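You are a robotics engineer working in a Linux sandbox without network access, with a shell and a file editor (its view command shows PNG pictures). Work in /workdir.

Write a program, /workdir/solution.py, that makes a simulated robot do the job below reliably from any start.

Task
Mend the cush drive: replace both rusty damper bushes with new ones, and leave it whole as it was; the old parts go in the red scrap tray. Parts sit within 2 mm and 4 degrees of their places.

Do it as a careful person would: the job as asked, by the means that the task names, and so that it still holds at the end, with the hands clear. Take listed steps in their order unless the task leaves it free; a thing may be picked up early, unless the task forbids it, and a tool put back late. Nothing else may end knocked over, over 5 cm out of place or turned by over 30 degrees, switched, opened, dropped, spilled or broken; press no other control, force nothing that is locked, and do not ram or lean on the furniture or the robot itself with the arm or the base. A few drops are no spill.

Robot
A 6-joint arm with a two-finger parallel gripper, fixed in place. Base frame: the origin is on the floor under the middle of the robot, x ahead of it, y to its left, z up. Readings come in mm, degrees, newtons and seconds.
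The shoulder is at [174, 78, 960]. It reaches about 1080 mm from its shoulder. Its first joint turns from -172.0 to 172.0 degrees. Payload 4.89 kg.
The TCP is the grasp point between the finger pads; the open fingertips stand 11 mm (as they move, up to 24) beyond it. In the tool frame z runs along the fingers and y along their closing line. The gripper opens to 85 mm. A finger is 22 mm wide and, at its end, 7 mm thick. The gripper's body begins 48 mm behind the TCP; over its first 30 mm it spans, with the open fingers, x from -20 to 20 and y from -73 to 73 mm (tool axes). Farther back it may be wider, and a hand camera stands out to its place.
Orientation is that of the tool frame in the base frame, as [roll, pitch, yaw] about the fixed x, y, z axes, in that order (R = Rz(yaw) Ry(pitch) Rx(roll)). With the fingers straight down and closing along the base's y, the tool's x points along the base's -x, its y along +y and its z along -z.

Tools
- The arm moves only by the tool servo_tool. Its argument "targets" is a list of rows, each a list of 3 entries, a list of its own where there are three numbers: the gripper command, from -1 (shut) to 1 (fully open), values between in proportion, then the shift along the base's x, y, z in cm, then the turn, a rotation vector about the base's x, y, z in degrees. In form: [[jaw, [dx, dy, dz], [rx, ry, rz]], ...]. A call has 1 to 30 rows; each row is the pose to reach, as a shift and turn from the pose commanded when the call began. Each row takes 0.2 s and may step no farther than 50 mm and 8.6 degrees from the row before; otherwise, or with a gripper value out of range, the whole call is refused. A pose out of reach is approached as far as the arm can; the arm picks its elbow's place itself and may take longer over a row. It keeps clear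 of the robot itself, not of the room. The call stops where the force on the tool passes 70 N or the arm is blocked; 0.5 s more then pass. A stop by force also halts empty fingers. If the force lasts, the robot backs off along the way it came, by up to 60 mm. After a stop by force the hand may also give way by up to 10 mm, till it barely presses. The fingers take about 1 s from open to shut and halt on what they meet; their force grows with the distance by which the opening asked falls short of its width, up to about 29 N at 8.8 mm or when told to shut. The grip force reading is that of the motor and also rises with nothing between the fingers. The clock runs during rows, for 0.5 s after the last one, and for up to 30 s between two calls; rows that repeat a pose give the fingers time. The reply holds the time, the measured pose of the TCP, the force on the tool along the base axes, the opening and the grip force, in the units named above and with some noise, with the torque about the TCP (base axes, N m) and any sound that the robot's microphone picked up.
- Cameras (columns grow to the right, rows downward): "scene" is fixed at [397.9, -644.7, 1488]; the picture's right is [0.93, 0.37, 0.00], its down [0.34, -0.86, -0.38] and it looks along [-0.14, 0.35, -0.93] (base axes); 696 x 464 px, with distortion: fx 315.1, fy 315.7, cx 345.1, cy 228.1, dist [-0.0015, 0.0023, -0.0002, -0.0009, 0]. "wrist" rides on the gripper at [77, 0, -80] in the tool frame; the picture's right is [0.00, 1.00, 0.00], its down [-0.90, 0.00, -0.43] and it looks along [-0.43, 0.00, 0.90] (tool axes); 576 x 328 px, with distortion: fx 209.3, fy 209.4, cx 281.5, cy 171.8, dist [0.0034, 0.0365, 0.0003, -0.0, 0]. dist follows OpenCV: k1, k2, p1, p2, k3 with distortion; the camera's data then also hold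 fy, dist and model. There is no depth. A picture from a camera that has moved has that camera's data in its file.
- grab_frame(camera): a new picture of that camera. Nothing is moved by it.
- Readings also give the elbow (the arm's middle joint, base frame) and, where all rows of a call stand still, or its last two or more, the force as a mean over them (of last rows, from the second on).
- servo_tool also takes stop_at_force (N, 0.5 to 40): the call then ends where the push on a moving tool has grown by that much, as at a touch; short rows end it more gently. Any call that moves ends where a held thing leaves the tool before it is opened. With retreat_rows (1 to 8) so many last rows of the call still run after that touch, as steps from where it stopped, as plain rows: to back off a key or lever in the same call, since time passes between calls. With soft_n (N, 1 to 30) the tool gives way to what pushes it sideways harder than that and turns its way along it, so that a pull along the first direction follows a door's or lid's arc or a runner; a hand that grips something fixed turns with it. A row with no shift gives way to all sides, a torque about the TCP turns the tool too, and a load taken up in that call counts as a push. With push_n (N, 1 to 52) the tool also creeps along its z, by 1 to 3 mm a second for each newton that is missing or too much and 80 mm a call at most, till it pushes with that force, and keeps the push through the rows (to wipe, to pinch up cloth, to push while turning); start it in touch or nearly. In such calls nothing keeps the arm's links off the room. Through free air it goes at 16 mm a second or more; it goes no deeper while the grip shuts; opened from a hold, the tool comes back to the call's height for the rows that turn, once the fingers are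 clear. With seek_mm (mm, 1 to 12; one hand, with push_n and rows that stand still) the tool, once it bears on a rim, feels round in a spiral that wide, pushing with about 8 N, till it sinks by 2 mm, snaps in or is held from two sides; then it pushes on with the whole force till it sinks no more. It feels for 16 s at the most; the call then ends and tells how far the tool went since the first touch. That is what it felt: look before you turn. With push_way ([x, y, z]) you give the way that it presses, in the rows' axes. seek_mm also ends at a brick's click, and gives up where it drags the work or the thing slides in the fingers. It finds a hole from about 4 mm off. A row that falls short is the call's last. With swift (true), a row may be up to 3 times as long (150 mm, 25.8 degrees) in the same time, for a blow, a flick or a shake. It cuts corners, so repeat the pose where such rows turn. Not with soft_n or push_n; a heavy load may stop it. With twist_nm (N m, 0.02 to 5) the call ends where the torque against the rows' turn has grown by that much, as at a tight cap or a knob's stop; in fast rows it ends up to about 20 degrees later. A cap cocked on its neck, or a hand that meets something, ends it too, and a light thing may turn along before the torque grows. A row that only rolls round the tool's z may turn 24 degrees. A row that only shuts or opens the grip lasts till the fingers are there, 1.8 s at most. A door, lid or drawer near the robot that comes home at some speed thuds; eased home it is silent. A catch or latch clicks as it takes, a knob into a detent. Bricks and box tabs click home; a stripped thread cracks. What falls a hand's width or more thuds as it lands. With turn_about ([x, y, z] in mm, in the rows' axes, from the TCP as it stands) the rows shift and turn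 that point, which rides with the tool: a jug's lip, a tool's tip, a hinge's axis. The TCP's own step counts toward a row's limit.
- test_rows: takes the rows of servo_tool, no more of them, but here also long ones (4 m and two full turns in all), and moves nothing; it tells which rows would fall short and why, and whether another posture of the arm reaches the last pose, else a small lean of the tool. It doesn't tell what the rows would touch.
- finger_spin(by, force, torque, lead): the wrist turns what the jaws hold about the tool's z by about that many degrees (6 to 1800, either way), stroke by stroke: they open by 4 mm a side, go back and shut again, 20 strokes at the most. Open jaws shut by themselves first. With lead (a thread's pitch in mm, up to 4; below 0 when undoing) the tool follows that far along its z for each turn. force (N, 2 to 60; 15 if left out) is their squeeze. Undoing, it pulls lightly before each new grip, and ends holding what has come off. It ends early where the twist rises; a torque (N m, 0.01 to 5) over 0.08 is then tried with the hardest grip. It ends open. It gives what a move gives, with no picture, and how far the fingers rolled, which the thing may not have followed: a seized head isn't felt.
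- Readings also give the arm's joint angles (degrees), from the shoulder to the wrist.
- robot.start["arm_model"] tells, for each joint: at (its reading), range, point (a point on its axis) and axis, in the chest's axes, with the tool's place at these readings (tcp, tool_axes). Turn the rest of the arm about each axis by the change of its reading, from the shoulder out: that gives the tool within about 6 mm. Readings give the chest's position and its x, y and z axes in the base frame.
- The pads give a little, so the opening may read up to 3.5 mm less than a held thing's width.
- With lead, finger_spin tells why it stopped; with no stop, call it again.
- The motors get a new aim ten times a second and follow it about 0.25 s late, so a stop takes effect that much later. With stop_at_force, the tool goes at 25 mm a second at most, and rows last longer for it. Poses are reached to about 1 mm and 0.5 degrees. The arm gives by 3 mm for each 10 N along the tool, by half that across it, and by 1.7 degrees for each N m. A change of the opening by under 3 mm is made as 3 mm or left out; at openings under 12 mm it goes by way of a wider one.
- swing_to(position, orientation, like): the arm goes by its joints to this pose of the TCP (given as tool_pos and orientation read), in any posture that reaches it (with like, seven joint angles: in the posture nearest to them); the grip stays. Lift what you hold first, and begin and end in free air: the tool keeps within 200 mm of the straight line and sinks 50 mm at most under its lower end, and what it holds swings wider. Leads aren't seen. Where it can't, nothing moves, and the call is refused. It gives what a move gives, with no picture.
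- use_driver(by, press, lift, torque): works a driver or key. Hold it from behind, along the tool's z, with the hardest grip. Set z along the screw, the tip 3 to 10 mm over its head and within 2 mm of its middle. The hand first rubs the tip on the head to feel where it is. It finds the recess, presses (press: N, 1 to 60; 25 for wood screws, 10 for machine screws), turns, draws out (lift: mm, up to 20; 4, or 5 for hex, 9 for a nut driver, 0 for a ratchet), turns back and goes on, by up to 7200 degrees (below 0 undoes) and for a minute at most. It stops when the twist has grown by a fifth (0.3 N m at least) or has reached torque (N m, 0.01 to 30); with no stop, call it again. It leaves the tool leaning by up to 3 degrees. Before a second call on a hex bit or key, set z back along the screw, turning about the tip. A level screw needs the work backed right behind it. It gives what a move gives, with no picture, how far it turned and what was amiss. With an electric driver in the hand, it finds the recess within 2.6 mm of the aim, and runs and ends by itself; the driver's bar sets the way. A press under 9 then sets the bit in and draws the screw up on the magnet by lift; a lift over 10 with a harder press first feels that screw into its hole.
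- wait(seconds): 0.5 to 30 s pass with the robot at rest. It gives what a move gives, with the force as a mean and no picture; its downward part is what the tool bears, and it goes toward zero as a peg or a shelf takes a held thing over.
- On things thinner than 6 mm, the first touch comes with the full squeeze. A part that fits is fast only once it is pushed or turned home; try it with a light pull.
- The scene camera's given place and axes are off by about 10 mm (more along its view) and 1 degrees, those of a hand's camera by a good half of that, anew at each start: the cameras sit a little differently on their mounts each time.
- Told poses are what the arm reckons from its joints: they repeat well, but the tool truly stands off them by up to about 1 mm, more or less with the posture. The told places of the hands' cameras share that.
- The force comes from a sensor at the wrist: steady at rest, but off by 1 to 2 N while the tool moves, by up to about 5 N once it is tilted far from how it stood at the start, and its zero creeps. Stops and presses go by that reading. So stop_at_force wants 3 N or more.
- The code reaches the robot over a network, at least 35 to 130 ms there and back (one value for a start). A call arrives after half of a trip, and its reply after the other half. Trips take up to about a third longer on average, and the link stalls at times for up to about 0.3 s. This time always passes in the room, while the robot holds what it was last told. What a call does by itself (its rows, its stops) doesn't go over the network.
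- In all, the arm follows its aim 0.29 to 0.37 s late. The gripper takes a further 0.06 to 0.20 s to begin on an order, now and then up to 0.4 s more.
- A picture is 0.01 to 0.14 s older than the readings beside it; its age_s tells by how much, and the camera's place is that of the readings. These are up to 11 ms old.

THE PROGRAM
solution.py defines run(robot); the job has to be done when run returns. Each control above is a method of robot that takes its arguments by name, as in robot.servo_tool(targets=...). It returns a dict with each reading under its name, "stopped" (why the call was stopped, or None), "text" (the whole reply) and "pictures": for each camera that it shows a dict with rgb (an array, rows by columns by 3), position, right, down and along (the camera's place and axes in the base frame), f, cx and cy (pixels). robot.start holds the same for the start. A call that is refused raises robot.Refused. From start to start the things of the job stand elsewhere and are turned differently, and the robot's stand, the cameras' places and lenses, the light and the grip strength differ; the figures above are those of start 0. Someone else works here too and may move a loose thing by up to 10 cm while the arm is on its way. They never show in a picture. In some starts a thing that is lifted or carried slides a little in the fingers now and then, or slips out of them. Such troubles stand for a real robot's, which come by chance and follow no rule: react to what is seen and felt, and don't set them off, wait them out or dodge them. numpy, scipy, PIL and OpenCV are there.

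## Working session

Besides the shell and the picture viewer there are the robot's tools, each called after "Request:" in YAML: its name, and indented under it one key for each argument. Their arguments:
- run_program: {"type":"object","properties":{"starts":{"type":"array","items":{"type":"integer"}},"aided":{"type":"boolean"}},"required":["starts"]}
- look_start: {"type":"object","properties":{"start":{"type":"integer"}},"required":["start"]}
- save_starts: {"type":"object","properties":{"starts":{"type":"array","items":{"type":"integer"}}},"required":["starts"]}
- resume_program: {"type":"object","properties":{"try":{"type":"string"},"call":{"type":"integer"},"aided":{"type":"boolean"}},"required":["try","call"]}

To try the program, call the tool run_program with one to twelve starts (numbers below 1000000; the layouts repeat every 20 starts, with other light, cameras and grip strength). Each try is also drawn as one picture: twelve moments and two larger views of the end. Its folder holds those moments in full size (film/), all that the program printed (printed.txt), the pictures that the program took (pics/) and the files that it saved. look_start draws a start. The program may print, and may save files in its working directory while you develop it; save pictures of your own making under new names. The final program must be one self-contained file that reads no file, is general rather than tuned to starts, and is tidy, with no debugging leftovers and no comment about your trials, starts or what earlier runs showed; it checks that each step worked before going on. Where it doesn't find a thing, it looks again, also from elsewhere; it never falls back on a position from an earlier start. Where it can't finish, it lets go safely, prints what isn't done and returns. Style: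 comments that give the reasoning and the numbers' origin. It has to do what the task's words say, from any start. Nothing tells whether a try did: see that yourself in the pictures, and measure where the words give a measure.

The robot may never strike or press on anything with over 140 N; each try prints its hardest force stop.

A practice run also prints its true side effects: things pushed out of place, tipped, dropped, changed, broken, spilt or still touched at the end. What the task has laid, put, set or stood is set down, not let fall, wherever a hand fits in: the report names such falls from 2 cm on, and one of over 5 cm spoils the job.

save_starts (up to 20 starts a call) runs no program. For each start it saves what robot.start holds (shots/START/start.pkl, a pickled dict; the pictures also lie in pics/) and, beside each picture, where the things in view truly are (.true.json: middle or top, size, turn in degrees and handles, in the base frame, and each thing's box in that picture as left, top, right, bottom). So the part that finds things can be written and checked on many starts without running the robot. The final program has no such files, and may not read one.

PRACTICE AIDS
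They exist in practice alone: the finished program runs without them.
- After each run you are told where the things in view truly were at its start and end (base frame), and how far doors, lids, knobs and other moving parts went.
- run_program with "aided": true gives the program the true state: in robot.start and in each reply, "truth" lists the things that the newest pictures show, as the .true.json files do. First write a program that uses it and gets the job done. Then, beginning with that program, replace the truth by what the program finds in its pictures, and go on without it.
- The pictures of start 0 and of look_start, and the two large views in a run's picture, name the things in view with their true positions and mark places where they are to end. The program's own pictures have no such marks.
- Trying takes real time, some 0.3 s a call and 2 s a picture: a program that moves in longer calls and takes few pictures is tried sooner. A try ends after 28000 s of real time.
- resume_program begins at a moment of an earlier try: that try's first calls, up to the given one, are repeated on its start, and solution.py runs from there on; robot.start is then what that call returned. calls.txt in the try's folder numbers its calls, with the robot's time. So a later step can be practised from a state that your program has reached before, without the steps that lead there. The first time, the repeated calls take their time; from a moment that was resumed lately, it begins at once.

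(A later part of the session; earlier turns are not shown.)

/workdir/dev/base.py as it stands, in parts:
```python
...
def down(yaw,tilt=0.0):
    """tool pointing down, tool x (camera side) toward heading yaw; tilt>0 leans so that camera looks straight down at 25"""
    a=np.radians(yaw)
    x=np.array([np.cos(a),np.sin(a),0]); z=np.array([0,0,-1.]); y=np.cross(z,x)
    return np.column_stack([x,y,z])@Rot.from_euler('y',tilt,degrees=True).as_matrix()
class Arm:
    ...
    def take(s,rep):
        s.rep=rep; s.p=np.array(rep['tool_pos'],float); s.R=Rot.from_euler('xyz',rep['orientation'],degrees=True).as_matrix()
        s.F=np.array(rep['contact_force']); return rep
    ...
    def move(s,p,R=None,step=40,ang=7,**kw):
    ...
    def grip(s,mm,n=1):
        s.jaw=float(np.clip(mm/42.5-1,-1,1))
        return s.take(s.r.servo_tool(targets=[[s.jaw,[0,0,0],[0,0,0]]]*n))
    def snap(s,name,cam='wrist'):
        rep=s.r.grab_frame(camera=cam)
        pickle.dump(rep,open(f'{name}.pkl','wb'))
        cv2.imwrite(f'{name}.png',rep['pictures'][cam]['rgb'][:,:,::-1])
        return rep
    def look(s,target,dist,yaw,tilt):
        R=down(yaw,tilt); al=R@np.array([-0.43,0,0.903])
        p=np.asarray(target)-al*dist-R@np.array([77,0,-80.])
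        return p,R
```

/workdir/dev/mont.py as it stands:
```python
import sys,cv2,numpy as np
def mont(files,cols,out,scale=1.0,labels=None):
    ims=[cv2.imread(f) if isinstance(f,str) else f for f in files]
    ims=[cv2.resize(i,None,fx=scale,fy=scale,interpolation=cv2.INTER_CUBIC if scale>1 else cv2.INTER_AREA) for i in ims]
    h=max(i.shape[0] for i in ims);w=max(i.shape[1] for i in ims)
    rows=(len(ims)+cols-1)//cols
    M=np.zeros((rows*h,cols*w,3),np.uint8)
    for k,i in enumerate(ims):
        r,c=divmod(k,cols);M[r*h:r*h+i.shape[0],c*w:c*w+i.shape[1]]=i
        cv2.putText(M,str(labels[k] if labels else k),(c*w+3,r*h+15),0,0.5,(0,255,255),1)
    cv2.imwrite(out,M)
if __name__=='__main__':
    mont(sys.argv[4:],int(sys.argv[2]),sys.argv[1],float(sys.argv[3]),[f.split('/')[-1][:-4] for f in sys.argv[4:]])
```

```bash
cd /workdir/runs/005_start1; grep -v "STOP" printed.txt | cut -c1-140 | head -60; python3 ../../dev/mont.py m.png 2 1.7 hover.png g1.png g3.png empty0.png empty1.png tr0.png
```

```text
   err [ 0.  -0.6 -0.5] [-180.0, -0.3, 134.8]
   err [-0.1  0.4  0. ] [-180.0, -0.3, 134.8]
   err [-0.1  0.3  0. ] [-180.0, -0.3, 134.8]
   err [-0.3 -0.8  0.2] [-180.0, -0.3, 134.8]
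   err [-0.2  0.4  0.1] [-180.0, -0.3, 134.8]
   err [ 1.1  0.1 -0.2] [-180.0, -0.3, 134.8]
   err [-0.9  0.2  0.5] [-180.0, -0.3, 134.8]
   err [ 0.1  0.3 -0.4] [-180.0, -0.3, 134.8]
   err [ 0.  -0.8 -0.4] [-180.0, -0.3, 134.8]
   err [-0.1  0.2  0.6] [-180.0, -0.3, 134.8]
rim touch 106.2 [505.6, 339.9, 833.6] [-180.0, -0.3, 134.8] [0.1, -0.7, 1.3] [0.05, 0.01, 0.02] 36.5 0.5 stopped in row 13: the force o
   err [ 0.7 -0.2  0. ] [179.9, -0.3, 134.8]
   err [-0.3 -0.2  0.1] [-180.0, -0.3, 134.8]
   err [ 0.1  0.9 -0.1] [-180.0, -0.3, 134.8]
grip 111.8 [505.4, 339.8, 834.9] [-180.0, -0.3, 134.8] [-0.1, -0.7, 1.1] [0.07, 0.01, 0.0] 31.9 40.6 
lift 3 112.7 [505.4, 339.9, 836.6] [-180.0, -0.3, 134.8] [0.4, -0.6, -0.2] [0.05, 0.05, 0.02] 31.9 40.5 
lift 6 113.8 [505.3, 339.7, 839.5] [-180.0, -0.3, 134.8] [0.1, -0.6, -0.7] [0.07, 0.03, 0.03] 31.9 40.9 
lift 10 114.8 [505.2, 339.8, 843.2] [-180.0, -0.3, 134.8] [0.1, -0.3, -0.8] [0.02, 0.01, -0.01] 31.9 40.8 
lift 15 116.1 [504.9, 339.7, 848.5] [-180.0, -0.3, 134.8] [0.4, -0.1, -0.7] [0.0, 0.07, 0.01] 31.9 40.2 
lift 20 117.4 [504.9, 339.8, 853.7] [-180.0, -0.3, 134.8] [0.2, -0.4, -0.8] [0.05, 0.04, -0.03] 31.9 40.7 
lift 25 118.7 [505.1, 339.8, 858.6] [-180.0, -0.3, 134.8] [0.6, -0.5, -0.7] [0.06, 0.07, 0.0] 31.9 40.8 
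lift 40 120.9 [505.0, 340.1, 873.9] [179.9, -0.3, 134.8] [0.3, -0.3, -0.5] [0.03, 0.06, 0.0] 31.9 40.8 
     damper bush [684.0, 86.0, 755.0] 179.0 0
     damper bush [565.0, 339.0, 807.0] -90.0 0
     damper bush [505.0, 280.0, 807.0] -90.0 0
     sprocket carrier [681.0, 230.0, 767.0] -90.0 0
     rusty damper bush [565.0, 280.0, 807.0] -90.0 0
     rusty damper bush [505.0, 340.0, 847.0] -90.0 0
pre (0, 0) 125.1 [506.2, 340.0, 859.0] [-180.0, -0.3, 134.8] [0.1, -0.6, -0.4] [0.05, 0.02, 0.01] 31.9 41.6 
   ins (0, 0) 126.9 [505.5, 339.8, 851.6] [-180.0, -0.3, 134.8] [0.0, -0.4, -0.2] [0.05, 0.0, 0.03] 31.9 40.8 stopped in row 6: the force on
pre (0.5, 0) 129.9 [505.8, 339.9, 860.0] [-180.0, -0.3, 134.8] [1.0, -0.6, -0.4] [0.08, 0.14, 0.0] 31.9 40.8 
   ins (0.5, 0) 133.6 [505.6, 339.7, 834.7] [-180.0, -0.3, 134.8] [0.4, -0.5, 0.8] [0.06, 0.05, 0.0] 31.9 40.5 stopped in row 14: the force 
pre (1, 0) 137.2 [506.3, 339.7, 860.0] [-180.0, -0.3, 134.8] [0.0, -0.3, -0.3] [0.03, 0.01, 0.01] 31.9 40.9 
   ins (1, 0) 140.8 [505.6, 339.6, 834.8] [-180.0, -0.3, 134.8] [-0.7, -0.6, 0.7] [0.05, 0.02, 0.01] 31.9 40.4 stopped in row 14: the force 
pre (1.5, 0) 143.4 [506.9, 339.6, 859.3] [-180.0, -0.3, 134.8] [-0.1, -0.3, -0.6] [0.04, -0.03, 0.03] 31.9 41.0 
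   ins (1.5, 0) 145.0 [506.6, 339.4, 853.0] [-180.0, -0.3, 134.8] [-1.0, -0.3, 0.2] [0.09, 0.0, 0.01] 31.9 40.7 stopped in row 6: the force 
pre (2, 0) 150.2 [506.7, 339.7, 860.2] [-180.0, -0.3, 134.8] [0.7, -0.4, -0.4] [0.03, 0.11, 0.0] 31.9 41.2 
   ins (2, 0) 151.9 [506.1, 339.3, 852.5] [-180.0, -0.3, 134.8] [-0.5, -0.4, 0.6] [0.07, 0.04, 0.02] 31.9 40.5 stopped in row 6: the force o
pre (3, 0) 157.1 [507.5, 340.6, 859.6] [-180.0, -0.3, 134.8] [0.6, -0.6, -0.2] [0.08, 0.08, -0.02] 31.9 40.4 
   ins (3, 0) 158.9 [507.4, 340.3, 853.9] [179.9, -0.3, 134.8] [0.7, -0.2, 1.0] [0.05, 0.05, 0.02] 31.9 40.8 stopped in row 6: the force on
pre (-1, 0) 164.0 [504.4, 339.4, 859.4] [-180.0, -0.3, 134.8] [0.3, -0.6, -0.1] [0.08, 0.05, 0.02] 31.9 40.7 
   ins (-1, 0) 167.6 [505.2, 339.5, 834.7] [179.9, -0.3, 134.8] [0.5, -0.3, 1.1] [0.03, 0.03, 0.01] 31.9 40.1 stopped in row 14: the force o
pre (-2, 0) 173.3 [502.8, 339.8, 860.1] [-180.0, -0.3, 134.8] [0.2, 0.1, -0.5] [-0.01, 0.0, 0.01] 31.9 40.9 
   ins (-2, 0) 175.2 [502.9, 339.6, 853.6] [-180.0, -0.3, 134.8] [0.1, -0.4, 0.2] [0.02, 0.0, 0.04] 31.9 40.4 stopped in row 6: the force on
pre (0, 1) 180.3 [504.7, 340.6, 859.6] [-180.0, -0.3, 134.8] [0.5, -0.2, -0.4] [0.01, 0.03, 0.01] 31.9 41.3 
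   ins (0, 1) 182.2 [505.7, 339.9, 850.8] [-179.9, -0.1, 134.8] [1.1, -2.9, -1.5] [-0.01, 0.0, -0.01] 31.9 40.6 stopped in row 7: the force 
pre (0, 2) 187.4 [504.7, 342.4, 859.6] [180.0, -0.3, 134.8] [-0.2, -0.5, -0.4] [0.08, -0.03, -0.01] 31.9 40.8 
   ins (0, 2) 189.0 [504.7, 342.0, 853.6] [180.0, -0.3, 134.8] [0.6, -0.7, 0.4] [0.03, 0.05, 0.04] 31.9 40.8 stopped in row 5: the force on
pre (0, -1) 194.1 [505.3, 339.1, 859.4] [180.0, -0.3, 134.8] [0.3, -0.4, -0.7] [0.04, 0.06, -0.02] 31.9 40.5 
   ins (0, -1) 197.6 [505.5, 339.6, 834.7] [180.0, -0.3, 134.8] [0.0, -0.5, 0.8] [0.1, 0.02, 0.01] 31.9 40.9 stopped in row 14: the force o
pre (0, -2) 203.4 [505.3, 337.2, 859.4] [180.0, -0.3, 134.8] [0.0, 0.0, -0.2] [-0.01, 0.01, -0.02] 31.9 40.6 
   ins (0, -2) 205.1 [505.4, 337.4, 853.7] [179.9, -0.3, 134.8] [0.1, 0.4, 0.7] [-0.05, -0.02, 0.0] 31.9 41.1 stopped in row 6: the force on
     damper bush [684.0, 86.0, 755.0] 179.0 0
     damper bush [565.0, 339.0, 807.0] -90.0 0
     damper bush [505.0, 280.0, 807.0] -90.0 0
     sprocket carrier [681.0, 230.0, 767.0] -90.0 0
     rusty damper bush [565.0, 280.0, 807.0] -90.0 0
     rusty damper bush [505.0, 337.0, 832.0] -90.0 0
tray 214.5 [539.6, 129.1, 786.6] [180.0, -0.3, 134.8] [0.0, -0.8, 0.8] [0.06, 0.01, 0.01] 31.9 41.0 stopped in row 9: the force on
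     damper bush [684.0, 86.0, 755.0] 179.0 0
```

View /workdir/runs/005_start1/m.png

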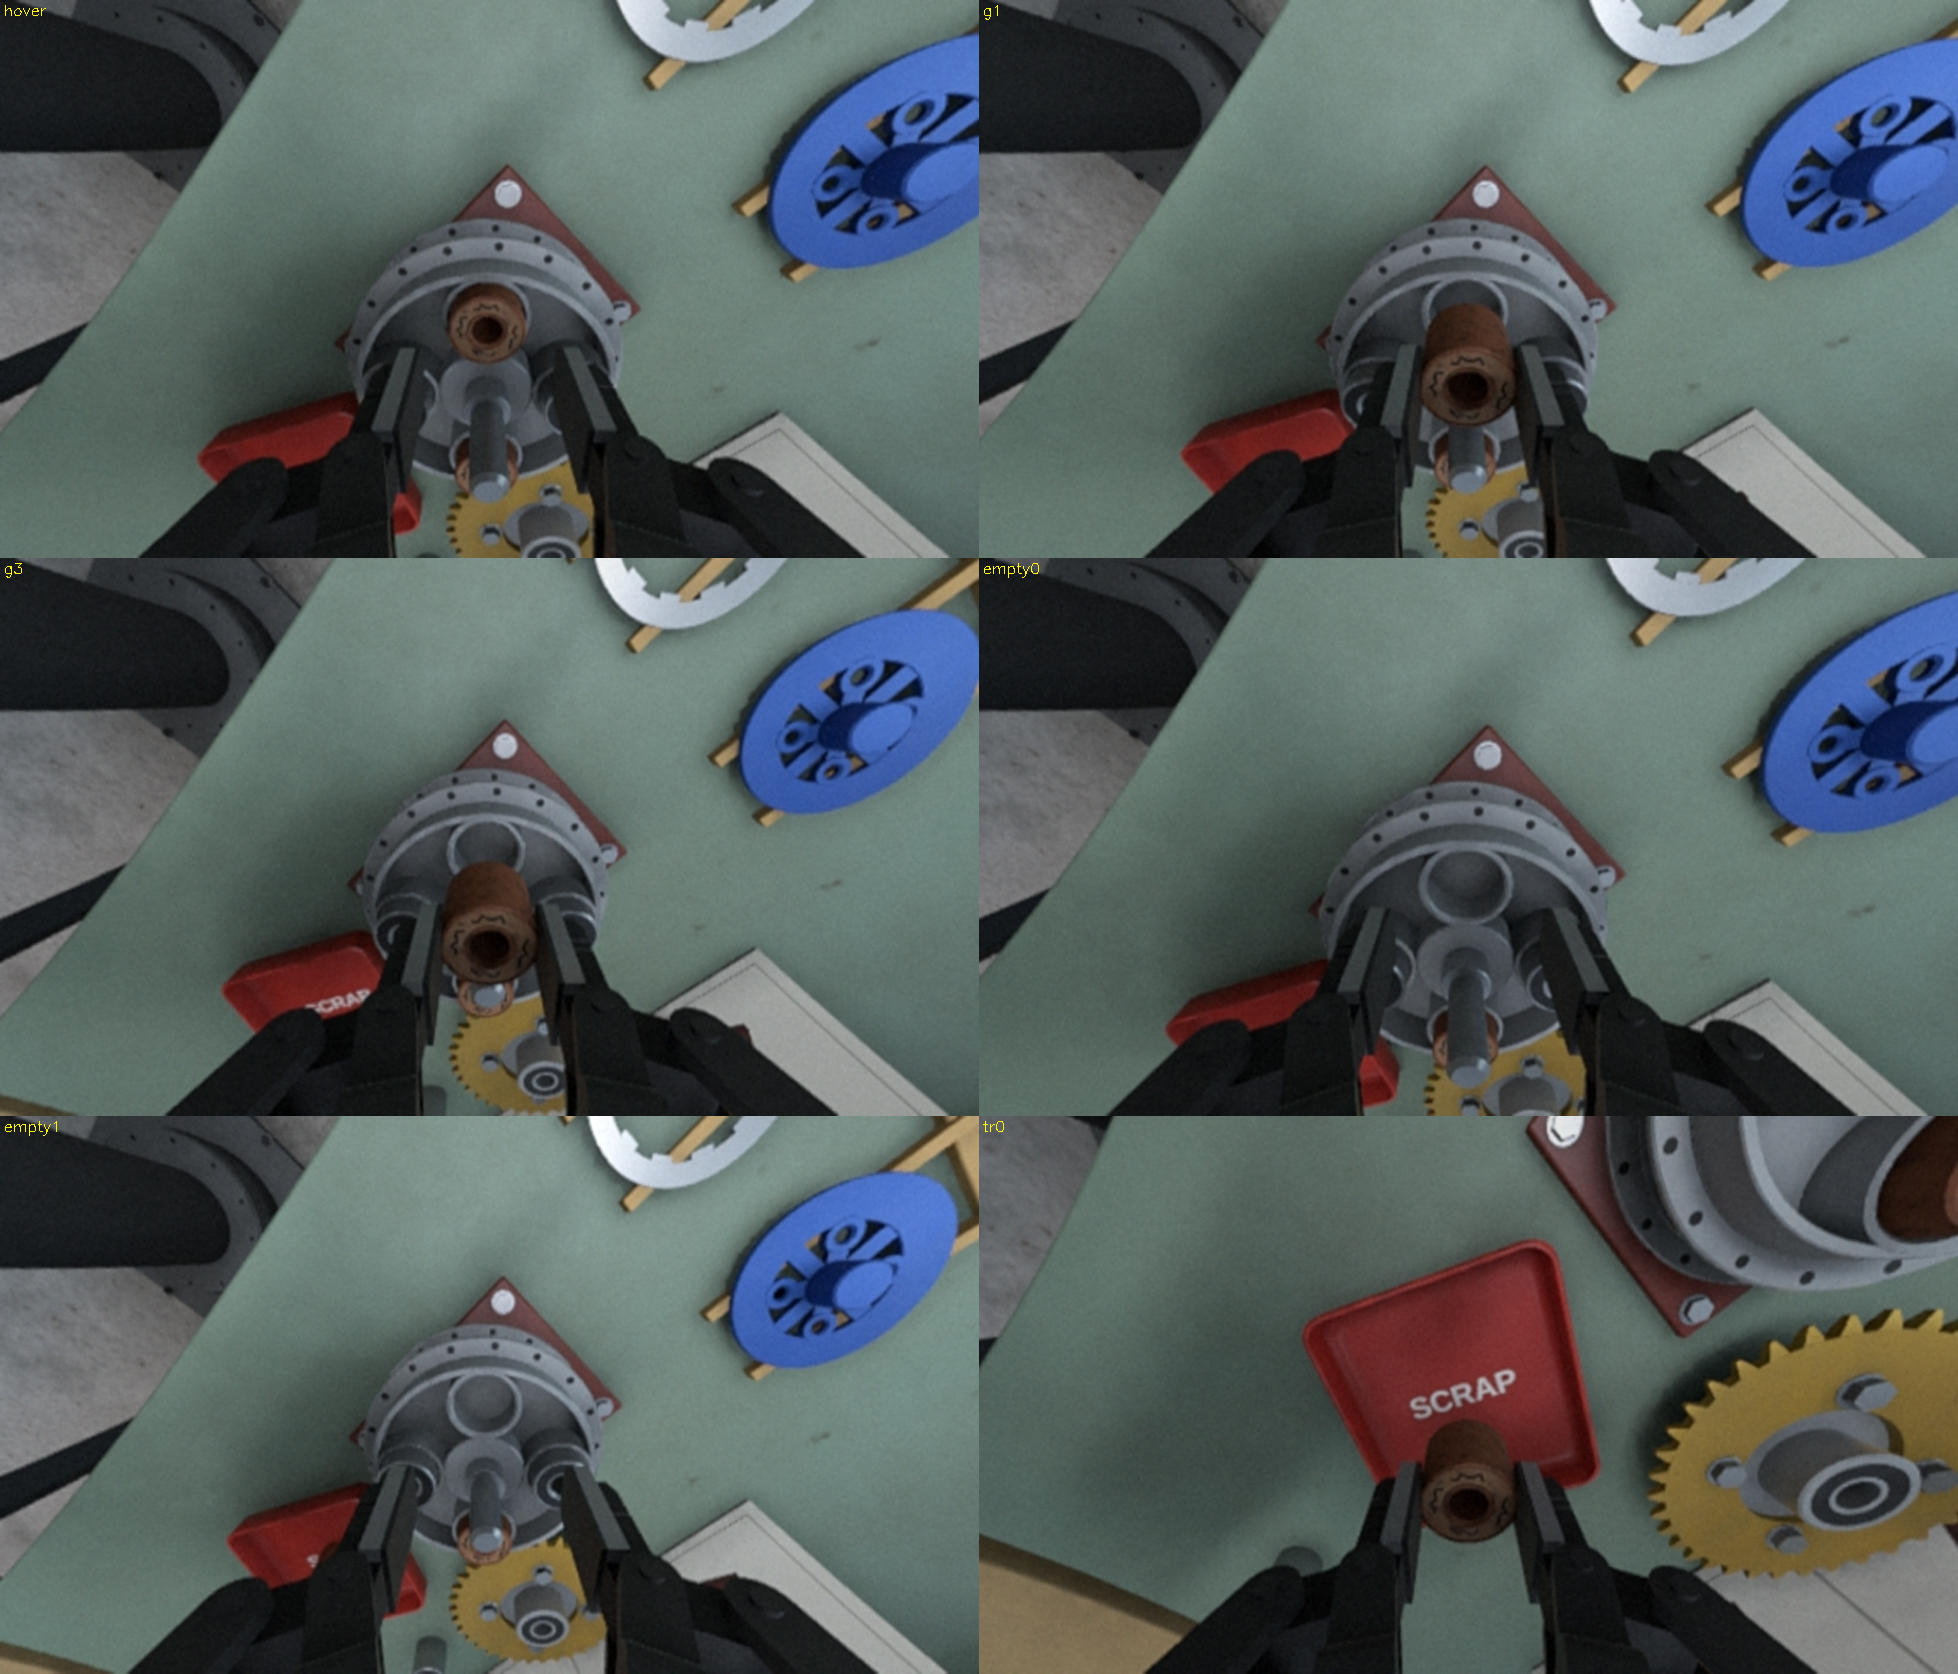

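```bash
cd /workdir
grep -n "" runs/005_start1/calls.txt | sed -n 85,100p
cat dev/base.py > solution.py; cat >> solution.py <<'E'
def show(A,tag): 
    r=A.rep; print(tag,r['clock'],r['tool_pos'],r['orientation'],r['contact_force'],r['wrist_torque'],r['opening'],(r['stopped'] or '')[:200])
def tr(rep,key=('bush','carrier')):
    for t in rep['truth']:
        if any(k in t['name'] for k in key): print('    ',t['name'],t['centre'],t['yaw'],t['tilt'])
def raw(A,rows,**kw):
    A.take(A.r.servo_tool(targets=[[A.jaw,[x/10 for x in r],[0,0,0]] for r in rows],**kw)); A.cp=A.p.copy()
def run(robot):
    A=Arm(robot)
    b=np.array([535-29.7,310+29.7])
    A.move([*b,920],down(135)); A.grip(42)
    z=834.6
    A.move([*b,z],step=10);A.grip(0)
    A.move([*b,z+30],step=5)
    first=True
    for off in ((0,0),(1,0),(0,-1.5),(-2,0),(2,2),(0,4)):
        A.move([*(b+off),z+22],down(135),step=5); show(A,f'pre {off}')
        raw(A,[[0,0,0]]*3,push_n=10,seek_mm=5); show(A,f'   seek {off}')
        if first: print(A.rep['text'],A.rep.keys()); first=False
        else: print('      ',A.rep['text'].split('\n')[-1])
        A.move([*A.cp[:2],z+26],step=5)
    for off in ((0,0),(1,0),(0,-1.5),(-2,0)):
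        A.move([*(b+off),z+22],down(135),step=5); show(A,f'pre {off}')
        raw(A,[[0,0,0]]*10,push_n=10,soft_n=2); show(A,f'   soft {off}')
        print('      ',A.rep['text'].split('\n')[-1])
        A.move([*A.cp[:2],z+26],step=5)
    for off in ((0,0),(1,0),(0,-1.2),(-1.5,0),(0,2)):
        A.move([*(b+off),z+22],down(135),step=5); show(A,f'pre {off}')
        A.move([*(b+off),z-3],step=2,stop_at_force=15); show(A,f'   plain {off}')
        A.move([*A.cp[:2],z+26],step=5)
    A.move([*(b),z+22],down(135),step=5);raw(A,[[0,0,0]]*3,push_n=10,seek_mm=5); show(A,'final')
    A.grip(42); A.move([*b,940]); tr(A.snap('a'))
    A.grip(60); A.move([681,230,940],down(180)); A.move([681,230,796],step=15); A.grip(0); show(A,'carrier')
    A.move([681,230,920]); 
    c=np.array([535,310.]); z=857.5
    A.move([*c,920])
    for off,yaw in (((0,0),0),((1,0),0),((0,2),0),((0,0),1),((0,0),2),((0,0),3),((3,0),0)):
        A.move([*(c+off),z+46],down(180+yaw),step=5); show(A,f'pre {off} {yaw}')
        A.move([*(c+off),z-4],step=3,stop_at_force=12); show(A,f'   plain')
        A.move([*A.cp[:2],z+46],step=5)
    for off,yaw in (((2,0),0),((0,3),1.5),((0,0),3)):
        A.move([*(c+off),z+44],down(180+yaw),step=5); show(A,f'pre {off} {yaw}')
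        raw(A,[[0,0,0]]*3,push_n=12,seek_mm=5); show(A,f'   seek');print('      ',A.rep['text'].split('\n')[-1])
        A.move([*A.cp[:2],z+46],step=5)
    tr(A.snap('b'))
E
```

```text
85:85 109.2 s servo_tool
86:86 110.3 s servo_tool
87:87 111.8 s servo_tool
88:88 111.8 s grab_frame
89:89 112.7 s servo_tool
90:90 113.8 s servo_tool
91:91 114.8 s servo_tool
92:92 116.1 s servo_tool
93:93 117.4 s servo_tool
94:94 118.7 s servo_tool
95:95 120.9 s servo_tool
96:96 121.0 s grab_frame
97:97 121.9 s servo_tool
98:98 123.0 s servo_tool
99:99 124.0 s servo_tool
100:100 125.1 s servo_tool
```

Request:
resume_program:
  try: "runs/004_start1"
  call: 65
  aided: true

```text
start 1: the program ran to its end; ended at 319 s after 92 calls; force stops 0; side effects: none; picture: runs/006_start1/film.png
truly, at the start (base frame, mm): damper bush middle [684.0, 86.0, 755.0], turned 179.0 degrees; damper bush middle [550.0, -45.0, 755.0], turned -29.0 degrees; damper bush middle [505.0, 280.0, 807.0], turned -90.0 degrees; sprocket carrier middle [535.0, 310.0, 829.0], turned -90.0 degrees; cush scrap top [539.0, 129.0, 744.0], turned 63.0 degrees; red scrap tray middle [539.0, 129.0, 753.0], turned 63.0 degrees
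truly, at the end (base frame, mm): damper bush middle [684.0, 86.0, 755.0], turned 179.0 degrees; damper bush middle [565.0, 339.0, 807.0], turned -90.0 degrees; damper bush middle [550.0, -45.0, 755.0], turned -29.0 degrees; damper bush middle [505.0, 280.0, 807.0], turned -90.0 degrees; sprocket carrier middle [685.0, 226.0, 767.0], turned -98.0 degrees; rusty damper bush middle [565.0, 280.0, 807.0], turned -90.0 degrees; rusty damper bush middle [505.0, 339.0, 807.0], turned -85.0 degrees; cush scrap top [539.0, 129.0, 744.0], turned 63.0 degrees; red scrap tray middle [539.0, 129.0, 753.0], turned 63.0 degrees; pressure plate middle [612.0, 518.0, 760.0], turned -80.0 degrees; steel plate middle [468.0, 518.0, 750.0], turned -69.0 degrees; plate rest middle [540.0, 588.0, 744.0], turned -90.0 degrees; cush drive leaflet middle [844.0, 205.0, 873.0], turned -87.0 degrees; steel plate middle [468.0, 658.0, 750.0], turned -83.0 degrees; steel plate middle [612.0, 658.0, 750.0], turned -55.0 degrees
 as far along as the tool got
   plain 246.0 [534.4, 310.3, 885.8] [179.9, -0.2, -177.9] [0.1, -0.9, 1.1] [0.08, 0.03, -0.01] 0.0 stopped in row 10: the force on the tool changed by as much as was asked; the commanded pose now lies on the row's line, as far along as the tool got
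pre (0, 0) 3 248.3 [534.9, 309.1, 903.1] [179.8, -0.1, -177.0] [0.2, -0.7, 0.4] [0.08, 0.03, 0.0] 0.0 
STOP stopped in row 10: the force on the tool changed by as much as was asked; the commanded pose now lies on the row's line, as far along as the tool got
   plain 250.8 [535.0, 309.1, 885.7] [179.9, -0.1, -177.0] [0.2, -0.8, 1.5] [0.06, 0.08, -0.02] 0.0 stopped in row 10: the force on the tool changed by as much as was asked; the commanded pose now lies on the row's line, as far along as the tool got
pre (3, 0) 0 253.1 [538.1, 310.2, 902.9] [179.9, 0.3, 180.0] [0.2, -0.5, 0.4] [0.05, 0.04, 0.0] 0.0 
STOP stopped in row 9: the force on the tool changed by as much as was asked; the commanded pose now lies on the row's line, as far along as the tool got
   plain 255.6 [538.2, 310.1, 885.8] [179.9, 0.2, 180.0] [0.5, -0.8, 1.4] [0.1, 0.05, 0.0] 0.0 stopped in row 9: the force on the tool changed by as much as was asked; the commanded pose now lies on the row's line, as far along as the tool got
pre (2, 0) 0 257.9 [537.1, 310.4, 900.9] [-179.6, -0.3, -180.0] [-0.1, -0.7, 0.5] [0.07, -0.02, 0.02] 0.0 
   seek 276.2 [536.3, 315.2, 885.6] [-179.8, -0.2, 180.0] [-1.4, -1.6, 8.7] [0.02, 0.04, 0.0] 0.0 
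       chest axes: [[1.0, 0.0, 0.0002], [0.0, 1.0, 0.0001], [-0.0002, -0.0001, 1.0]]
pre (0, 3) 1.5 278.5 [535.5, 313.3, 899.5] [-179.8, -0.2, -178.3] [0.4, -0.1, 0.7] [0.0, 0.06, 0.02] 0.0 
   seek 296.6 [533.7, 316.5, 885.6] [-179.6, -0.2, -178.4] [-1.8, -3.8, 8.4] [-0.01, 0.03, -0.01] 0.0 
       chest axes: [[1.0, 0.0, 0.0002], [0.0, 1.0, 0.0002], [-0.0002, -0.0002, 1.0]]
pre (0, 0) 3 299.1 [535.0, 311.2, 899.3] [-179.8, -0.2, -177.2] [0.6, -0.3, 0.4] [0.03, 0.08, 0.0] 0.0 
   seek 317.2 [536.6, 314.3, 885.5] [-179.9, -0.3, -177.2] [-4.3, 0.6, 8.4] [0.11, 0.08, -0.02] 0.0 
       chest axes: [[1.0, 0.0, 0.0003], [0.0, 1.0, 0.0], [-0.0003, 0.0, 1.0]]
     damper bush [684.0, 86.0, 755.0] 179.0 0
     damper bush [565.0, 339.0, 807.0] -90.0 0
     damper bush [550.0, -45.0, 755.0] -29.0 0
     damper bush [505.0, 280.0, 807.0] -90.0 0
     sprocket carrier [685.0, 226.0, 767.0] -98.0 0
     rusty damper bush [565.0, 280.0, 807.0] -90.0 0
     rusty damper bush [505.0, 339.0, 807.0] -85.0 0
```

```bash
cd /workdir/runs/006_start1; grep -v "STOP" printed.txt | grep -v "chest" | cut -c1-135 | head -75
```

```text
pre (0, 0) 95.9 [505.3, 340.0, 857.1] [-179.9, -0.2, 135.1] [0.2, -0.3, 0.1] [0.05, 0.02, 0.03] 31.9 
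   seek (0, 0) 103.0 [504.9, 339.4, 835.0] [179.2, -0.2, 136.0] [0.7, 0.7, 0.5] [0.05, 0.03, 0.02] 31.9 stopped in row 3: it sank and b
clock: 103.0
tool_pos: [504.9, 339.4, 835.0]
orientation: [179.2, -0.2, 136.0]
contact_force: [0.7, 0.7, 0.5]
mean force: [-0.98, -1.63, 5.79]
wrist_torque: [0.05, 0.03, 0.02]
opening: 31.9
grip_force: 40.9
joint angles: [23.3, 22.5, 0.0, 112.5, 135.6, 89.5, 67.3]
elbow: [206.9, 71.1, 1353.2]
joints allow a turn about the tool's z of: [100.0, -240.0]
the tool went since the first touch: [-0.5, -0.7, 0.1]
pre (1, 0) 105.7 [506.8, 338.9, 856.7] [179.3, -0.2, 136.0] [-0.1, -0.5, -0.1] [0.07, -0.01, 0.01] 31.9 
   seek (1, 0) 109.6 [505.4, 339.6, 834.6] [179.8, -0.3, 136.0] [0.2, -0.7, 0.6] [0.07, 0.05, 0.0] 31.9 stopped in row 3: it sank and b
       stopped in row 3: it sank and bears again, or is held from two sides; the commanded pose is now the measured one
pre (0, -1.5) 112.3 [504.8, 338.7, 857.0] [179.8, -0.3, 135.9] [0.0, -0.4, 0.1] [0.04, 0.01, 0.01] 31.9 
   seek (0, -1.5) 119.2 [505.2, 340.4, 834.5] [-179.7, 0.2, 136.9] [0.3, -2.1, 1.1] [0.09, 0.05, 0.03] 31.9 stopped in row 3: it sank a
       stopped in row 3: it sank and bears again, or is held from two sides; the commanded pose is now the measured one
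pre (-2, 0) 121.9 [502.8, 339.6, 856.0] [-179.7, 0.1, 136.9] [0.6, -0.2, -0.2] [0.02, 0.1, -0.01] 31.9 
   seek (-2, 0) 129.5 [505.5, 339.8, 834.5] [-179.5, -0.4, 138.0] [-0.2, -0.1, 0.9] [0.03, 0.03, 0.0] 31.9 stopped in row 3: it sank an
       stopped in row 3: it sank and bears again, or is held from two sides; the commanded pose is now the measured one
pre (2, 2) 132.2 [508.2, 341.8, 856.5] [-179.5, -0.4, 138.0] [0.0, -0.5, -0.4] [0.05, 0.01, 0.01] 31.9 
   seek (2, 2) 138.4 [505.3, 340.0, 834.8] [-179.4, -0.9, 137.9] [0.4, -0.9, 0.8] [0.05, 0.03, 0.01] 31.9 stopped in row 3: it sank and
       stopped in row 3: it sank and bears again, or is held from two sides; the commanded pose is now the measured one
pre (0, 4) 141.3 [505.7, 344.1, 856.4] [-179.4, -0.9, 138.0] [-0.2, -0.4, -0.2] [0.05, -0.05, -0.01] 31.9 
   seek (0, 4) 147.9 [505.2, 339.9, 834.3] [-180.0, -0.2, 138.0] [0.1, -0.4, 0.9] [0.0, 0.03, 0.0] 31.9 stopped in row 3: it sank and b
       stopped in row 3: it sank and bears again, or is held from two sides; the commanded pose is now the measured one
pre (0, 0) 150.7 [505.2, 339.7, 856.1] [-179.9, -0.2, 138.0] [0.4, -0.1, 0.0] [-0.01, 0.06, 0.01] 31.9 
   soft (0, 0) 153.3 [505.2, 340.0, 834.4] [-180.0, -0.2, 138.0] [-3.1, -1.8, 13.0] [-0.03, 0.12, 0.06] 31.9 
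pre (1, 0) 156.1 [505.8, 339.8, 851.7] [-179.9, -0.2, 138.0] [0.0, 0.1, -0.4] [-0.02, 0.01, 0.01] 31.9 
   soft (1, 0) 158.8 [505.1, 340.0, 834.2] [-180.0, -0.2, 138.0] [-2.6, -1.6, 10.1] [-0.01, 0.08, 0.01] 31.9 
pre (0, -1.5) 161.5 [505.6, 337.3, 852.8] [-179.9, -0.2, 138.0] [0.6, -0.2, 0.7] [0.03, 0.02, 0.0] 31.9 
   soft (0, -1.5) 164.2 [504.9, 340.1, 850.5] [179.9, -0.2, 138.0] [-1.9, 2.7, 9.5] [-0.01, 0.07, 0.03] 31.9 
pre (-2, 0) 166.3 [503.5, 338.5, 853.2] [-179.9, -0.2, 138.0] [0.6, -0.6, 0.0] [0.09, 0.07, 0.0] 31.9 
   soft (-2, 0) 169.0 [504.3, 340.1, 842.4] [179.7, 0.0, 138.0] [3.0, -0.5, 1.9] [0.04, -0.01, 0.04] 31.9 
pre (0, 0) 171.3 [504.7, 339.2, 855.2] [179.8, -0.2, 138.0] [0.3, -0.2, 0.0] [0.01, 0.04, 0.01] 31.9 
   plain (0, 0) 174.6 [504.6, 339.9, 834.4] [179.9, -0.2, 138.0] [-2.3, -0.6, 10.7] [0.0, 0.08, 0.0] 31.9 
pre (1, 0) 177.4 [505.6, 339.9, 855.3] [179.9, -0.2, 138.0] [0.3, -0.1, -0.3] [0.01, 0.02, 0.01] 31.9 
   plain (1, 0) 180.6 [505.2, 340.0, 834.4] [180.0, -0.4, 138.0] [-5.2, 2.0, 10.7] [-0.05, 0.23, -0.02] 31.9 
pre (0, -1.2) 183.4 [505.2, 338.0, 855.9] [179.8, -0.2, 138.0] [0.7, 0.0, -0.3] [-0.03, 0.09, 0.02] 31.9 
   plain (0, -1.2) 186.7 [505.0, 339.6, 834.1] [179.8, -0.2, 138.0] [-1.4, 2.4, 9.6] [-0.03, 0.14, 0.02] 31.9 
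pre (-1.5, 0) 189.4 [503.4, 339.5, 855.3] [179.8, -0.1, 138.0] [0.2, -0.2, -0.2] [0.03, 0.03, 0.04] 31.9 
   plain (-1.5, 0) 192.7 [504.7, 339.9, 834.3] [179.8, 0.1, 138.0] [4.3, -1.0, 9.4] [-0.1, 0.09, 0.03] 31.9 
pre (0, 2) 195.4 [504.4, 341.5, 854.9] [179.9, -0.1, 138.0] [0.3, -0.6, -0.1] [0.08, 0.06, 0.02] 31.9 
   plain (0, 2) 198.7 [505.2, 340.1, 834.2] [-180.0, 0.0, 138.0] [-3.0, -4.7, 10.4] [-0.08, 0.12, 0.04] 31.9 
final 209.0 [505.1, 339.2, 834.5] [179.5, -0.4, 139.3] [0.7, 0.8, 0.8] [0.05, 0.09, 0.02] 31.9 stopped in row 3: it sank and bears agai
     damper bush [684.0, 86.0, 755.0] 179.0 0
     damper bush [565.0, 339.0, 807.0] -90.0 0
     damper bush [505.0, 280.0, 807.0] -90.0 0
     sprocket carrier [681.0, 230.0, 767.0] -90.0 0
     rusty damper bush [565.0, 280.0, 807.0] -90.0 0
     rusty damper bush [505.0, 339.0, 807.0] -85.0 0
carrier 219.7 [681.1, 230.1, 796.3] [179.3, -0.5, -175.8] [0.4, 0.5, 0.4] [0.01, -0.08, 0.03] 42.0 
pre (0, 0) 0 224.3 [535.2, 309.6, 903.4] [179.9, -0.2, -179.9] [0.5, 0.0, 0.6] [0.01, 0.07, 0.01] 0.0 
   plain 226.7 [535.1, 309.9, 885.7] [179.9, -0.2, -179.9] [0.7, -0.5, 1.3] [0.04, 0.14, 0.0] 0.0 stopped in row 10: the force on the t
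pre (1, 0) 0 229.1 [535.7, 309.8, 903.2] [179.9, 0.3, -179.9] [0.4, -0.2, 0.3] [0.03, 0.06, 0.01] 0.0 
   plain 231.5 [536.0, 310.3, 885.8] [179.9, 0.3, -179.9] [0.6, -0.5, 0.8] [0.02, 0.06, 0.0] 0.0 stopped in row 9: the force on the too
pre (0, 2) 0 233.9 [534.8, 311.5, 903.2] [-179.6, -0.2, 179.6] [0.7, -0.5, 0.1] [0.07, 0.11, -0.03] 0.0 
   plain 236.3 [534.8, 311.8, 885.9] [-179.6, -0.2, 179.6] [0.2, -0.1, 0.9] [0.0, 0.02, -0.02] 0.0 stopped in row 10: the force on the 
pre (0, 0) 1 238.7 [535.5, 310.5, 903.2] [179.9, 0.3, -178.9] [-0.1, -0.1, -0.1] [0.0, -0.04, 0.0] 0.0 
   plain 241.2 [535.5, 310.1, 885.9] [179.9, 0.3, -178.9] [0.5, -0.6, 1.2] [0.09, 0.08, -0.02] 0.0 stopped in row 10: the force on the 
pre (0, 0) 2 243.5 [534.1, 310.3, 902.8] [179.8, -0.2, -177.8] [0.4, 0.0, 0.3] [-0.02, 0.05, -0.01] 0.0 
   plain 246.0 [534.4, 310.3, 885.8] [179.9, -0.2, -177.9] [0.1, -0.9, 1.1] [0.08, 0.03, -0.01] 0.0 stopped in row 10: the force on the
pre (0, 0) 3 248.3 [534.9, 309.1, 903.1] [179.8, -0.1, -177.0] [0.2, -0.7, 0.4] [0.08, 0.03, 0.0] 0.0 
   plain 250.8 [535.0, 309.1, 885.7] [179.9, -0.1, -177.0] [0.2, -0.8, 1.5] [0.06, 0.08, -0.02] 0.0 stopped in row 10: the force on the
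pre (3, 0) 0 253.1 [538.1, 310.2, 902.9] [179.9, 0.3, 180.0] [0.2, -0.5, 0.4] [0.05, 0.04, 0.0] 0.0 
   plain 255.6 [538.2, 310.1, 885.8] [179.9, 0.2, 180.0] [0.5, -0.8, 1.4] [0.1, 0.05, 0.0] 0.0 stopped in row 9: the force on the tool 
pre (2, 0) 0 257.9 [537.1, 310.4, 900.9] [-179.6, -0.3, -180.0] [-0.1, -0.7, 0.5] [0.07, -0.02, 0.02] 0.0 
   seek 276.2 [536.3, 315.2, 885.6] [-179.8, -0.2, 180.0] [-1.4, -1.6, 8.7] [0.02, 0.04, 0.0] 0.0 
pre (0, 3) 1.5 278.5 [535.5, 313.3, 899.5] [-179.8, -0.2, -178.3] [0.4, -0.1, 0.7] [0.0, 0.06, 0.02] 0.0 
   seek 296.6 [533.7, 316.5, 885.6] [-179.6, -0.2, -178.4] [-1.8, -3.8, 8.4] [-0.01, 0.03, -0.01] 0.0 
pre (0, 0) 3 299.1 [535.0, 311.2, 899.3] [-179.8, -0.2, -177.2] [0.6, -0.3, 0.4] [0.03, 0.08, 0.0] 0.0 
   seek 317.2 [536.6, 314.3, 885.5] [-179.9, -0.3, -177.2] [-4.3, 0.6, 8.4] [0.11, 0.08, -0.02] 0.0 
```

```bash
cd /workdir/runs/006_start1; grep -n -A4 "^carrier" printed.txt | cut -c1-300; grep -n -B3 -A6 "219.7" calls.txt; sed -n 3,22p printed.txt | cut -c1-400
```

```text
62:carrier 219.7 [681.1, 230.1, 796.3] [179.3, -0.5, -175.8] [0.4, 0.5, 0.4] [0.01, -0.08, 0.03] 42.0 
63-STOP stopped in row 4: the held thing left the tool; the commanded pose is now the measured one
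64-pre (0, 0) 0 224.3 [535.2, 309.6, 903.4] [179.9, -0.2, -179.9] [0.5, 0.0, 0.6] [0.01, 0.07, 0.01] 0.0 
65-STOP stopped in row 10: the force on the tool changed by as much as was asked; the commanded pose now lies on the row's line, as far along as the tool got
66-   plain 226.7 [535.1, 309.9, 885.7] [179.9, -0.2, -179.9] [0.7, -0.5, 1.3] [0.04, 0.14, 0.0] 0.0 stopped in row 10: the force on the tool changed by as much as was asked; the commanded pose now lies on the row's line, as far along as the tool got
121-121 212.9 s servo_tool
122-122 214.9 s servo_tool
123-123 217.6 s servo_tool
124:124 219.7 s servo_tool
125-125 221.1 s servo_tool
126-126 222.8 s servo_tool
127-127 224.3 s servo_tool
128-128 226.7 s servo_tool
129-129 228.2 s servo_tool
130-130 229.1 s servo_tool
clock: 103.0
tool_pos: [504.9, 339.4, 835.0]
orientation: [179.2, -0.2, 136.0]
contact_force: [0.7, 0.7, 0.5]
mean force: [-0.98, -1.63, 5.79]
wrist_torque: [0.05, 0.03, 0.02]
opening: 31.9
grip_force: 40.9
joint angles: [23.3, 22.5, 0.0, 112.5, 135.6, 89.5, 67.3]
elbow: [206.9, 71.1, 1353.2]
joints allow a turn about the tool's z of: [100.0, -240.0]
the tool went since the first touch: [-0.5, -0.7, 0.1]
chest position: [0.2, 0.2, 960.0]
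chest axes: [[1.0, 0.0, -0.0001], [0.0, 1.0, -0.0001], [0.0001, 0.0001, 1.0]]
stopped in row 3: it sank and bears again, or is held from two sides; the commanded pose is now the measured one dict_keys(['stopped', 'text', 'clock', 'tool_pos', 'orientation', 'contact_force', 'mean force', 'wrist_torque', 'opening', 'grip_force', 'joint angles', 'elbow', "joints allow a turn about the tool's z of", 'the tool went since the first touch', 'chest position', 'chest axes', 'stopped
pre (1, 0) 105.7 [506.8, 338.9, 856.7] [179.3, -0.2, 136.0] [-0.1, -0.5, -0.1] [0.07, -0.01, 0.01] 31.9 
   seek (1, 0) 109.6 [505.4, 339.6, 834.6] [179.8, -0.3, 136.0] [0.2, -0.7, 0.6] [0.07, 0.05, 0.0] 31.9 stopped in row 3: it sank and bears again, or is held from two sides; the commanded pose is now the measured one
       stopped in row 3: it sank and bears again, or is held from two sides; the commanded pose is now the measured one
pre (0, -1.5) 112.3 [504.8, 338.7, 857.0] [179.8, -0.3, 135.9] [0.0, -0.4, 0.1] [0.04, 0.01, 0.01] 31.9 
   seek (0, -1.5) 119.2 [505.2, 340.4, 834.5] [-179.7, 0.2, 136.9] [0.3, -2.1, 1.1] [0.09, 0.05, 0.03] 31.9 stopped in row 3: it sank and bears again, or is held from two sides; the commanded pose is now the measured one
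```

```bash
cd /workdir
python3 -c "
import pickle,numpy as np
from scipy.spatial.transform import Rotation as Rot
for i in range(0,20,2):
    d=pickle.load(open(f'shots/{i}/start.pkl','rb')); w=d['pictures']['wrist']
    R=Rot.from_euler('xyz',d['orientation'],degrees=True).as_matrix()
    print(i,(R.T@(w['position']-d['tool_pos'])).round(1),(R.T@w['along']).round(4),(R.T@w['right']).round(4),w['f'],w['fy'],w['cx'],w['cy'],w['dist'], d['pictures']['scene']['dist'])
r=pickle.load(open('runs/004_start1/hub0.pkl','rb')); print({k:(v if k!='pictures' and k!='truth' else '') for k,v in r.items()}, {k:v for k,v in r['pictures']['wrist'].items() if k!='rgb'})
"; cd dev; python3 -c "
from mont import *
L=list(range(20))
mont([f'../shots/{i}/pics/000_wrist.png' for i in L],5,f'w.png',0.65,L)"
```

```text
0 [ 76.6   0.6 -80.8] [-4.293e-01 -7.000e-04  9.032e-01] [0.0018 1.     0.0017] 209.3 209.4 281.5 171.8 [ 0.0034  0.0365  0.0003 -0.      0.    ] [-0.0015  0.0023 -0.0002 -0.0009  0.    ]
2 [ 76.2  -0.2 -80.9] [-4.296e-01 -3.000e-04  9.030e-01] [0.0021 1.     0.0012] 209.3 209.4 281.5 171.8 [ 0.0034  0.0365  0.0003 -0.      0.    ] [-0.0015  0.0023 -0.0002 -0.0009  0.    ]
4 [ 76.7  -1.2 -80.7] [-4.285e-01 -1.000e-04  9.035e-01] [-6.e-04  1.e+00 -1.e-04] 209.3 209.4 281.5 171.8 [ 0.0034  0.0365  0.0003 -0.      0.    ] [-0.0015  0.0023 -0.0002 -0.0009  0.    ]
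6 [ 77.4  -1.1 -81. ] [-0.429   0.      0.9034] [-9.e-04  1.e+00 -5.e-04] 209.3 209.4 281.5 171.8 [ 0.0034  0.0365  0.0003 -0.      0.    ] [-0.0015  0.0023 -0.0002 -0.0009  0.    ]
8 [ 76.4   1.1 -81. ] [-0.43    0.0016  0.9028] [ 0.0018  1.     -0.001 ] 209.3 209.4 281.5 171.8 [ 0.0034  0.0365  0.0003 -0.      0.    ] [-0.0015  0.0023 -0.0002 -0.0009  0.    ]
10 [ 77.9  -0.6 -81.1] [-0.4323  0.0016  0.9017] [ 0.      1.     -0.0018] 209.3 209.4 281.5 171.8 [ 0.0034  0.0365  0.0003 -0.      0.    ] [-0.0015  0.0023 -0.0002 -0.0009  0.    ]
12 [ 76.7   0.7 -81. ] [-0.4306  0.001   0.9026] [ 5.e-04  1.e+00 -8.e-04] 209.3 209.4 281.5 171.8 [ 0.0034  0.0365  0.0003 -0.      0.    ] [-0.0015  0.0023 -0.0002 -0.0009  0.    ]
14 [ 77.2  -1.1 -80.7] [-4.292e-01 -7.000e-04  9.032e-01] [6.0e-04 1.0e+00 1.1e-03] 209.3 209.4 281.5 171.8 [ 0.0034  0.0365  0.0003 -0.      0.    ] [-0.0015  0.0023 -0.0002 -0.0009  0.    ]
16 [ 76.4   0.7 -81.1] [-0.4307 -0.0022  0.9025] [-5.0e-04  1.0e+00  2.1e-03] 209.3 209.4 281.5 171.8 [ 0.0034  0.0365  0.0003 -0.      0.    ] [-0.0015  0.0023 -0.0002 -0.0009  0.    ]
18 [ 75.9   0.2 -81. ] [-0.4301  0.0017  0.9028] [ 6.0e-04  1.0e+00 -1.5e-03] 209.3 209.4 281.5 171.8 [ 0.0034  0.0365  0.0003 -0.      0.    ] [-0.0015  0.0023 -0.0002 -0.0009  0.    ]
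{'stopped': None, 'text': 'taken', 'taken': '', 'truth': '', 'pictures': ''} {'position': array([533.8, 309.7, 974. ]), 'right': array([-0.001 ,  1.    ,  0.0042]), 'down': array([1.    , 0.001 , 0.0055]), 'along': array([ 0.0055,  0.0042, -1.    ]), 'f': 209.3, 'cx': 281.5, 'cy': 171.8, 'fy': 209.4, 'dist': array([ 0.0034,  0.0365,  0.0003, -0.    ,  0.    ]), 'model': 'radial', 'age_s': 0.021}
```

View /workdir/dev/w.png

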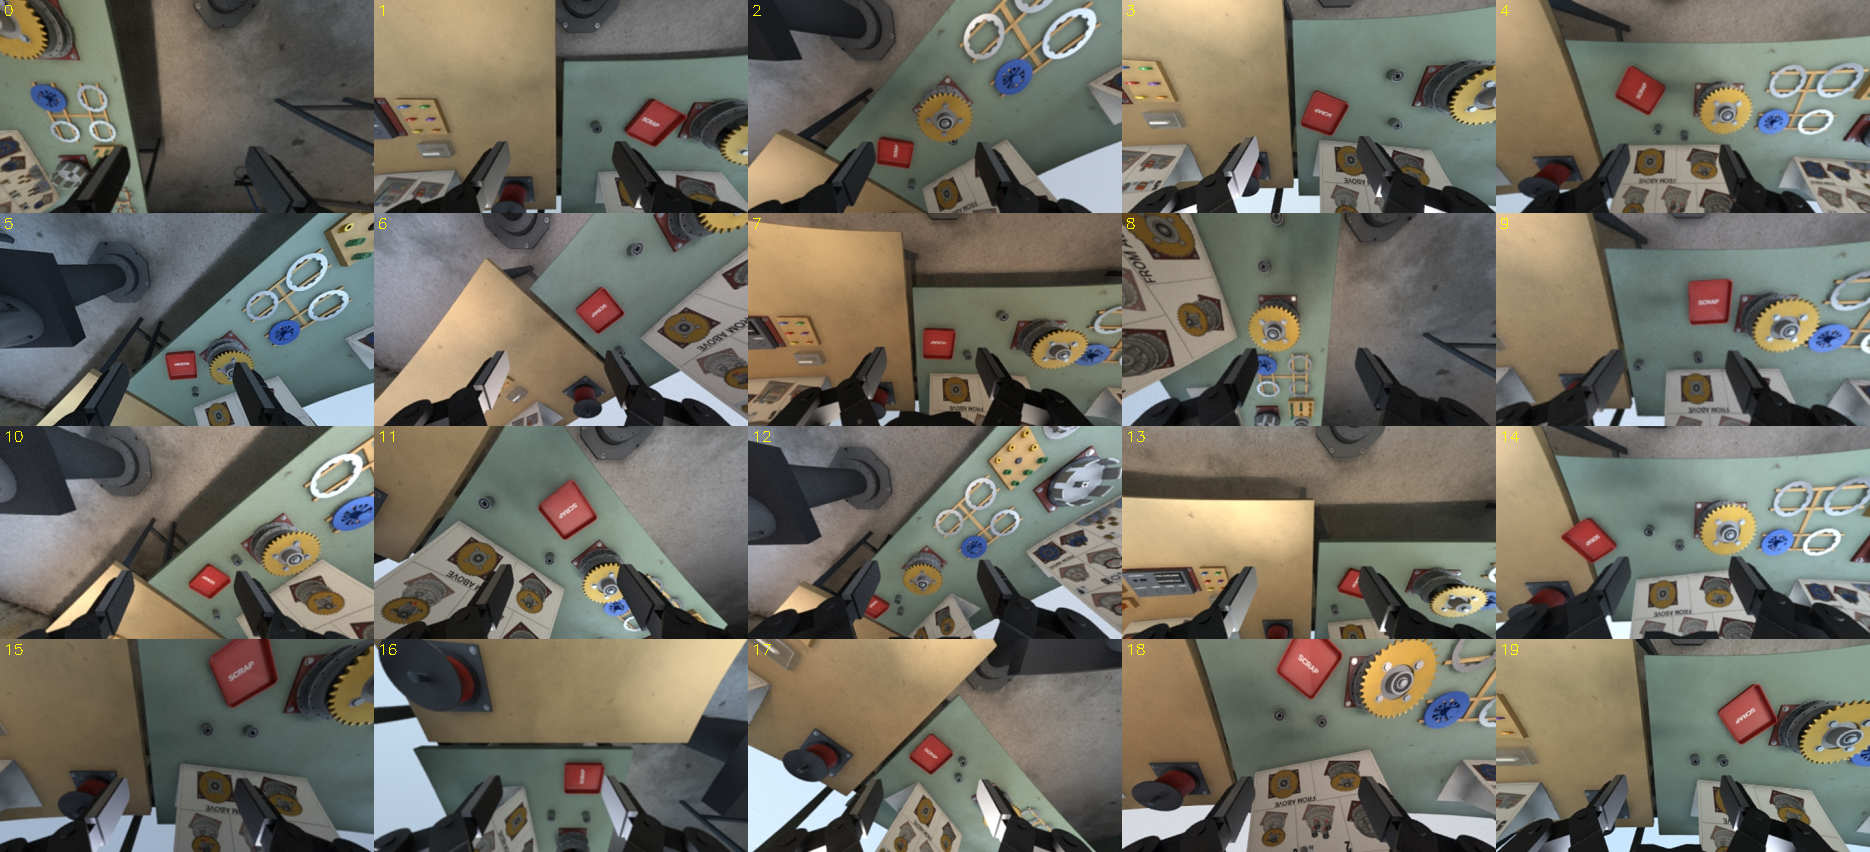

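```bash
cd /workdir; cat dev/base.py > solution.py; cat >> solution.py <<'E'
def run(robot):
    A=Arm(robot); log=[]
    def snap(tag):
        rep=robot.grab_frame(camera='wrist')
        log.append(dict(tag=tag,pic=rep['pictures']['wrist'],p=A.p.copy(),R=A.R.copy(),cp=A.cp.copy(),opening=A.rep['opening'],truth=rep['truth']))
    T=robot.start['truth']
    t=[t for t in T if 'carrier' in t['name']][0]
    c=np.array([*t['centre'][:2],856.]); a=np.radians(t['yaw']+90); u=np.array([np.cos(a),np.sin(a),0]); v=np.array([-u[1],u[0],0])
    def nat(p): return np.degrees(np.arctan2(p[1],p[0]-60))+180
    y0=nat(c)
    A.move([*A.p[:2],max(A.p[2],1070)])
    for k,d in enumerate((400,200,0)):
        q=c-d*v+40*u; q[2]=740
        p,R=A.look(q,420,nat(q),25); A.move(p,R); snap(f'survey{k}')
    for k,(dy,off) in enumerate(((0,(0,0,120)),(0,(0,0,40)),(80,(0,0,40)),(80,(0,60,90)),(0,(-70,0,50)),(-80,(0,-60,90)),(-80,(0,0,40)),(0,(0,0,40)))):
        R=down(y0+dy); A.move(c+R@(np.array(off)*[1,1,-1]),R); snap(f'cal{k}')
    pickle.dump(dict(log=log,start=robot.start,c=c,u=u),open('log.pkl','wb'))
E
```

```text
(no output)
```

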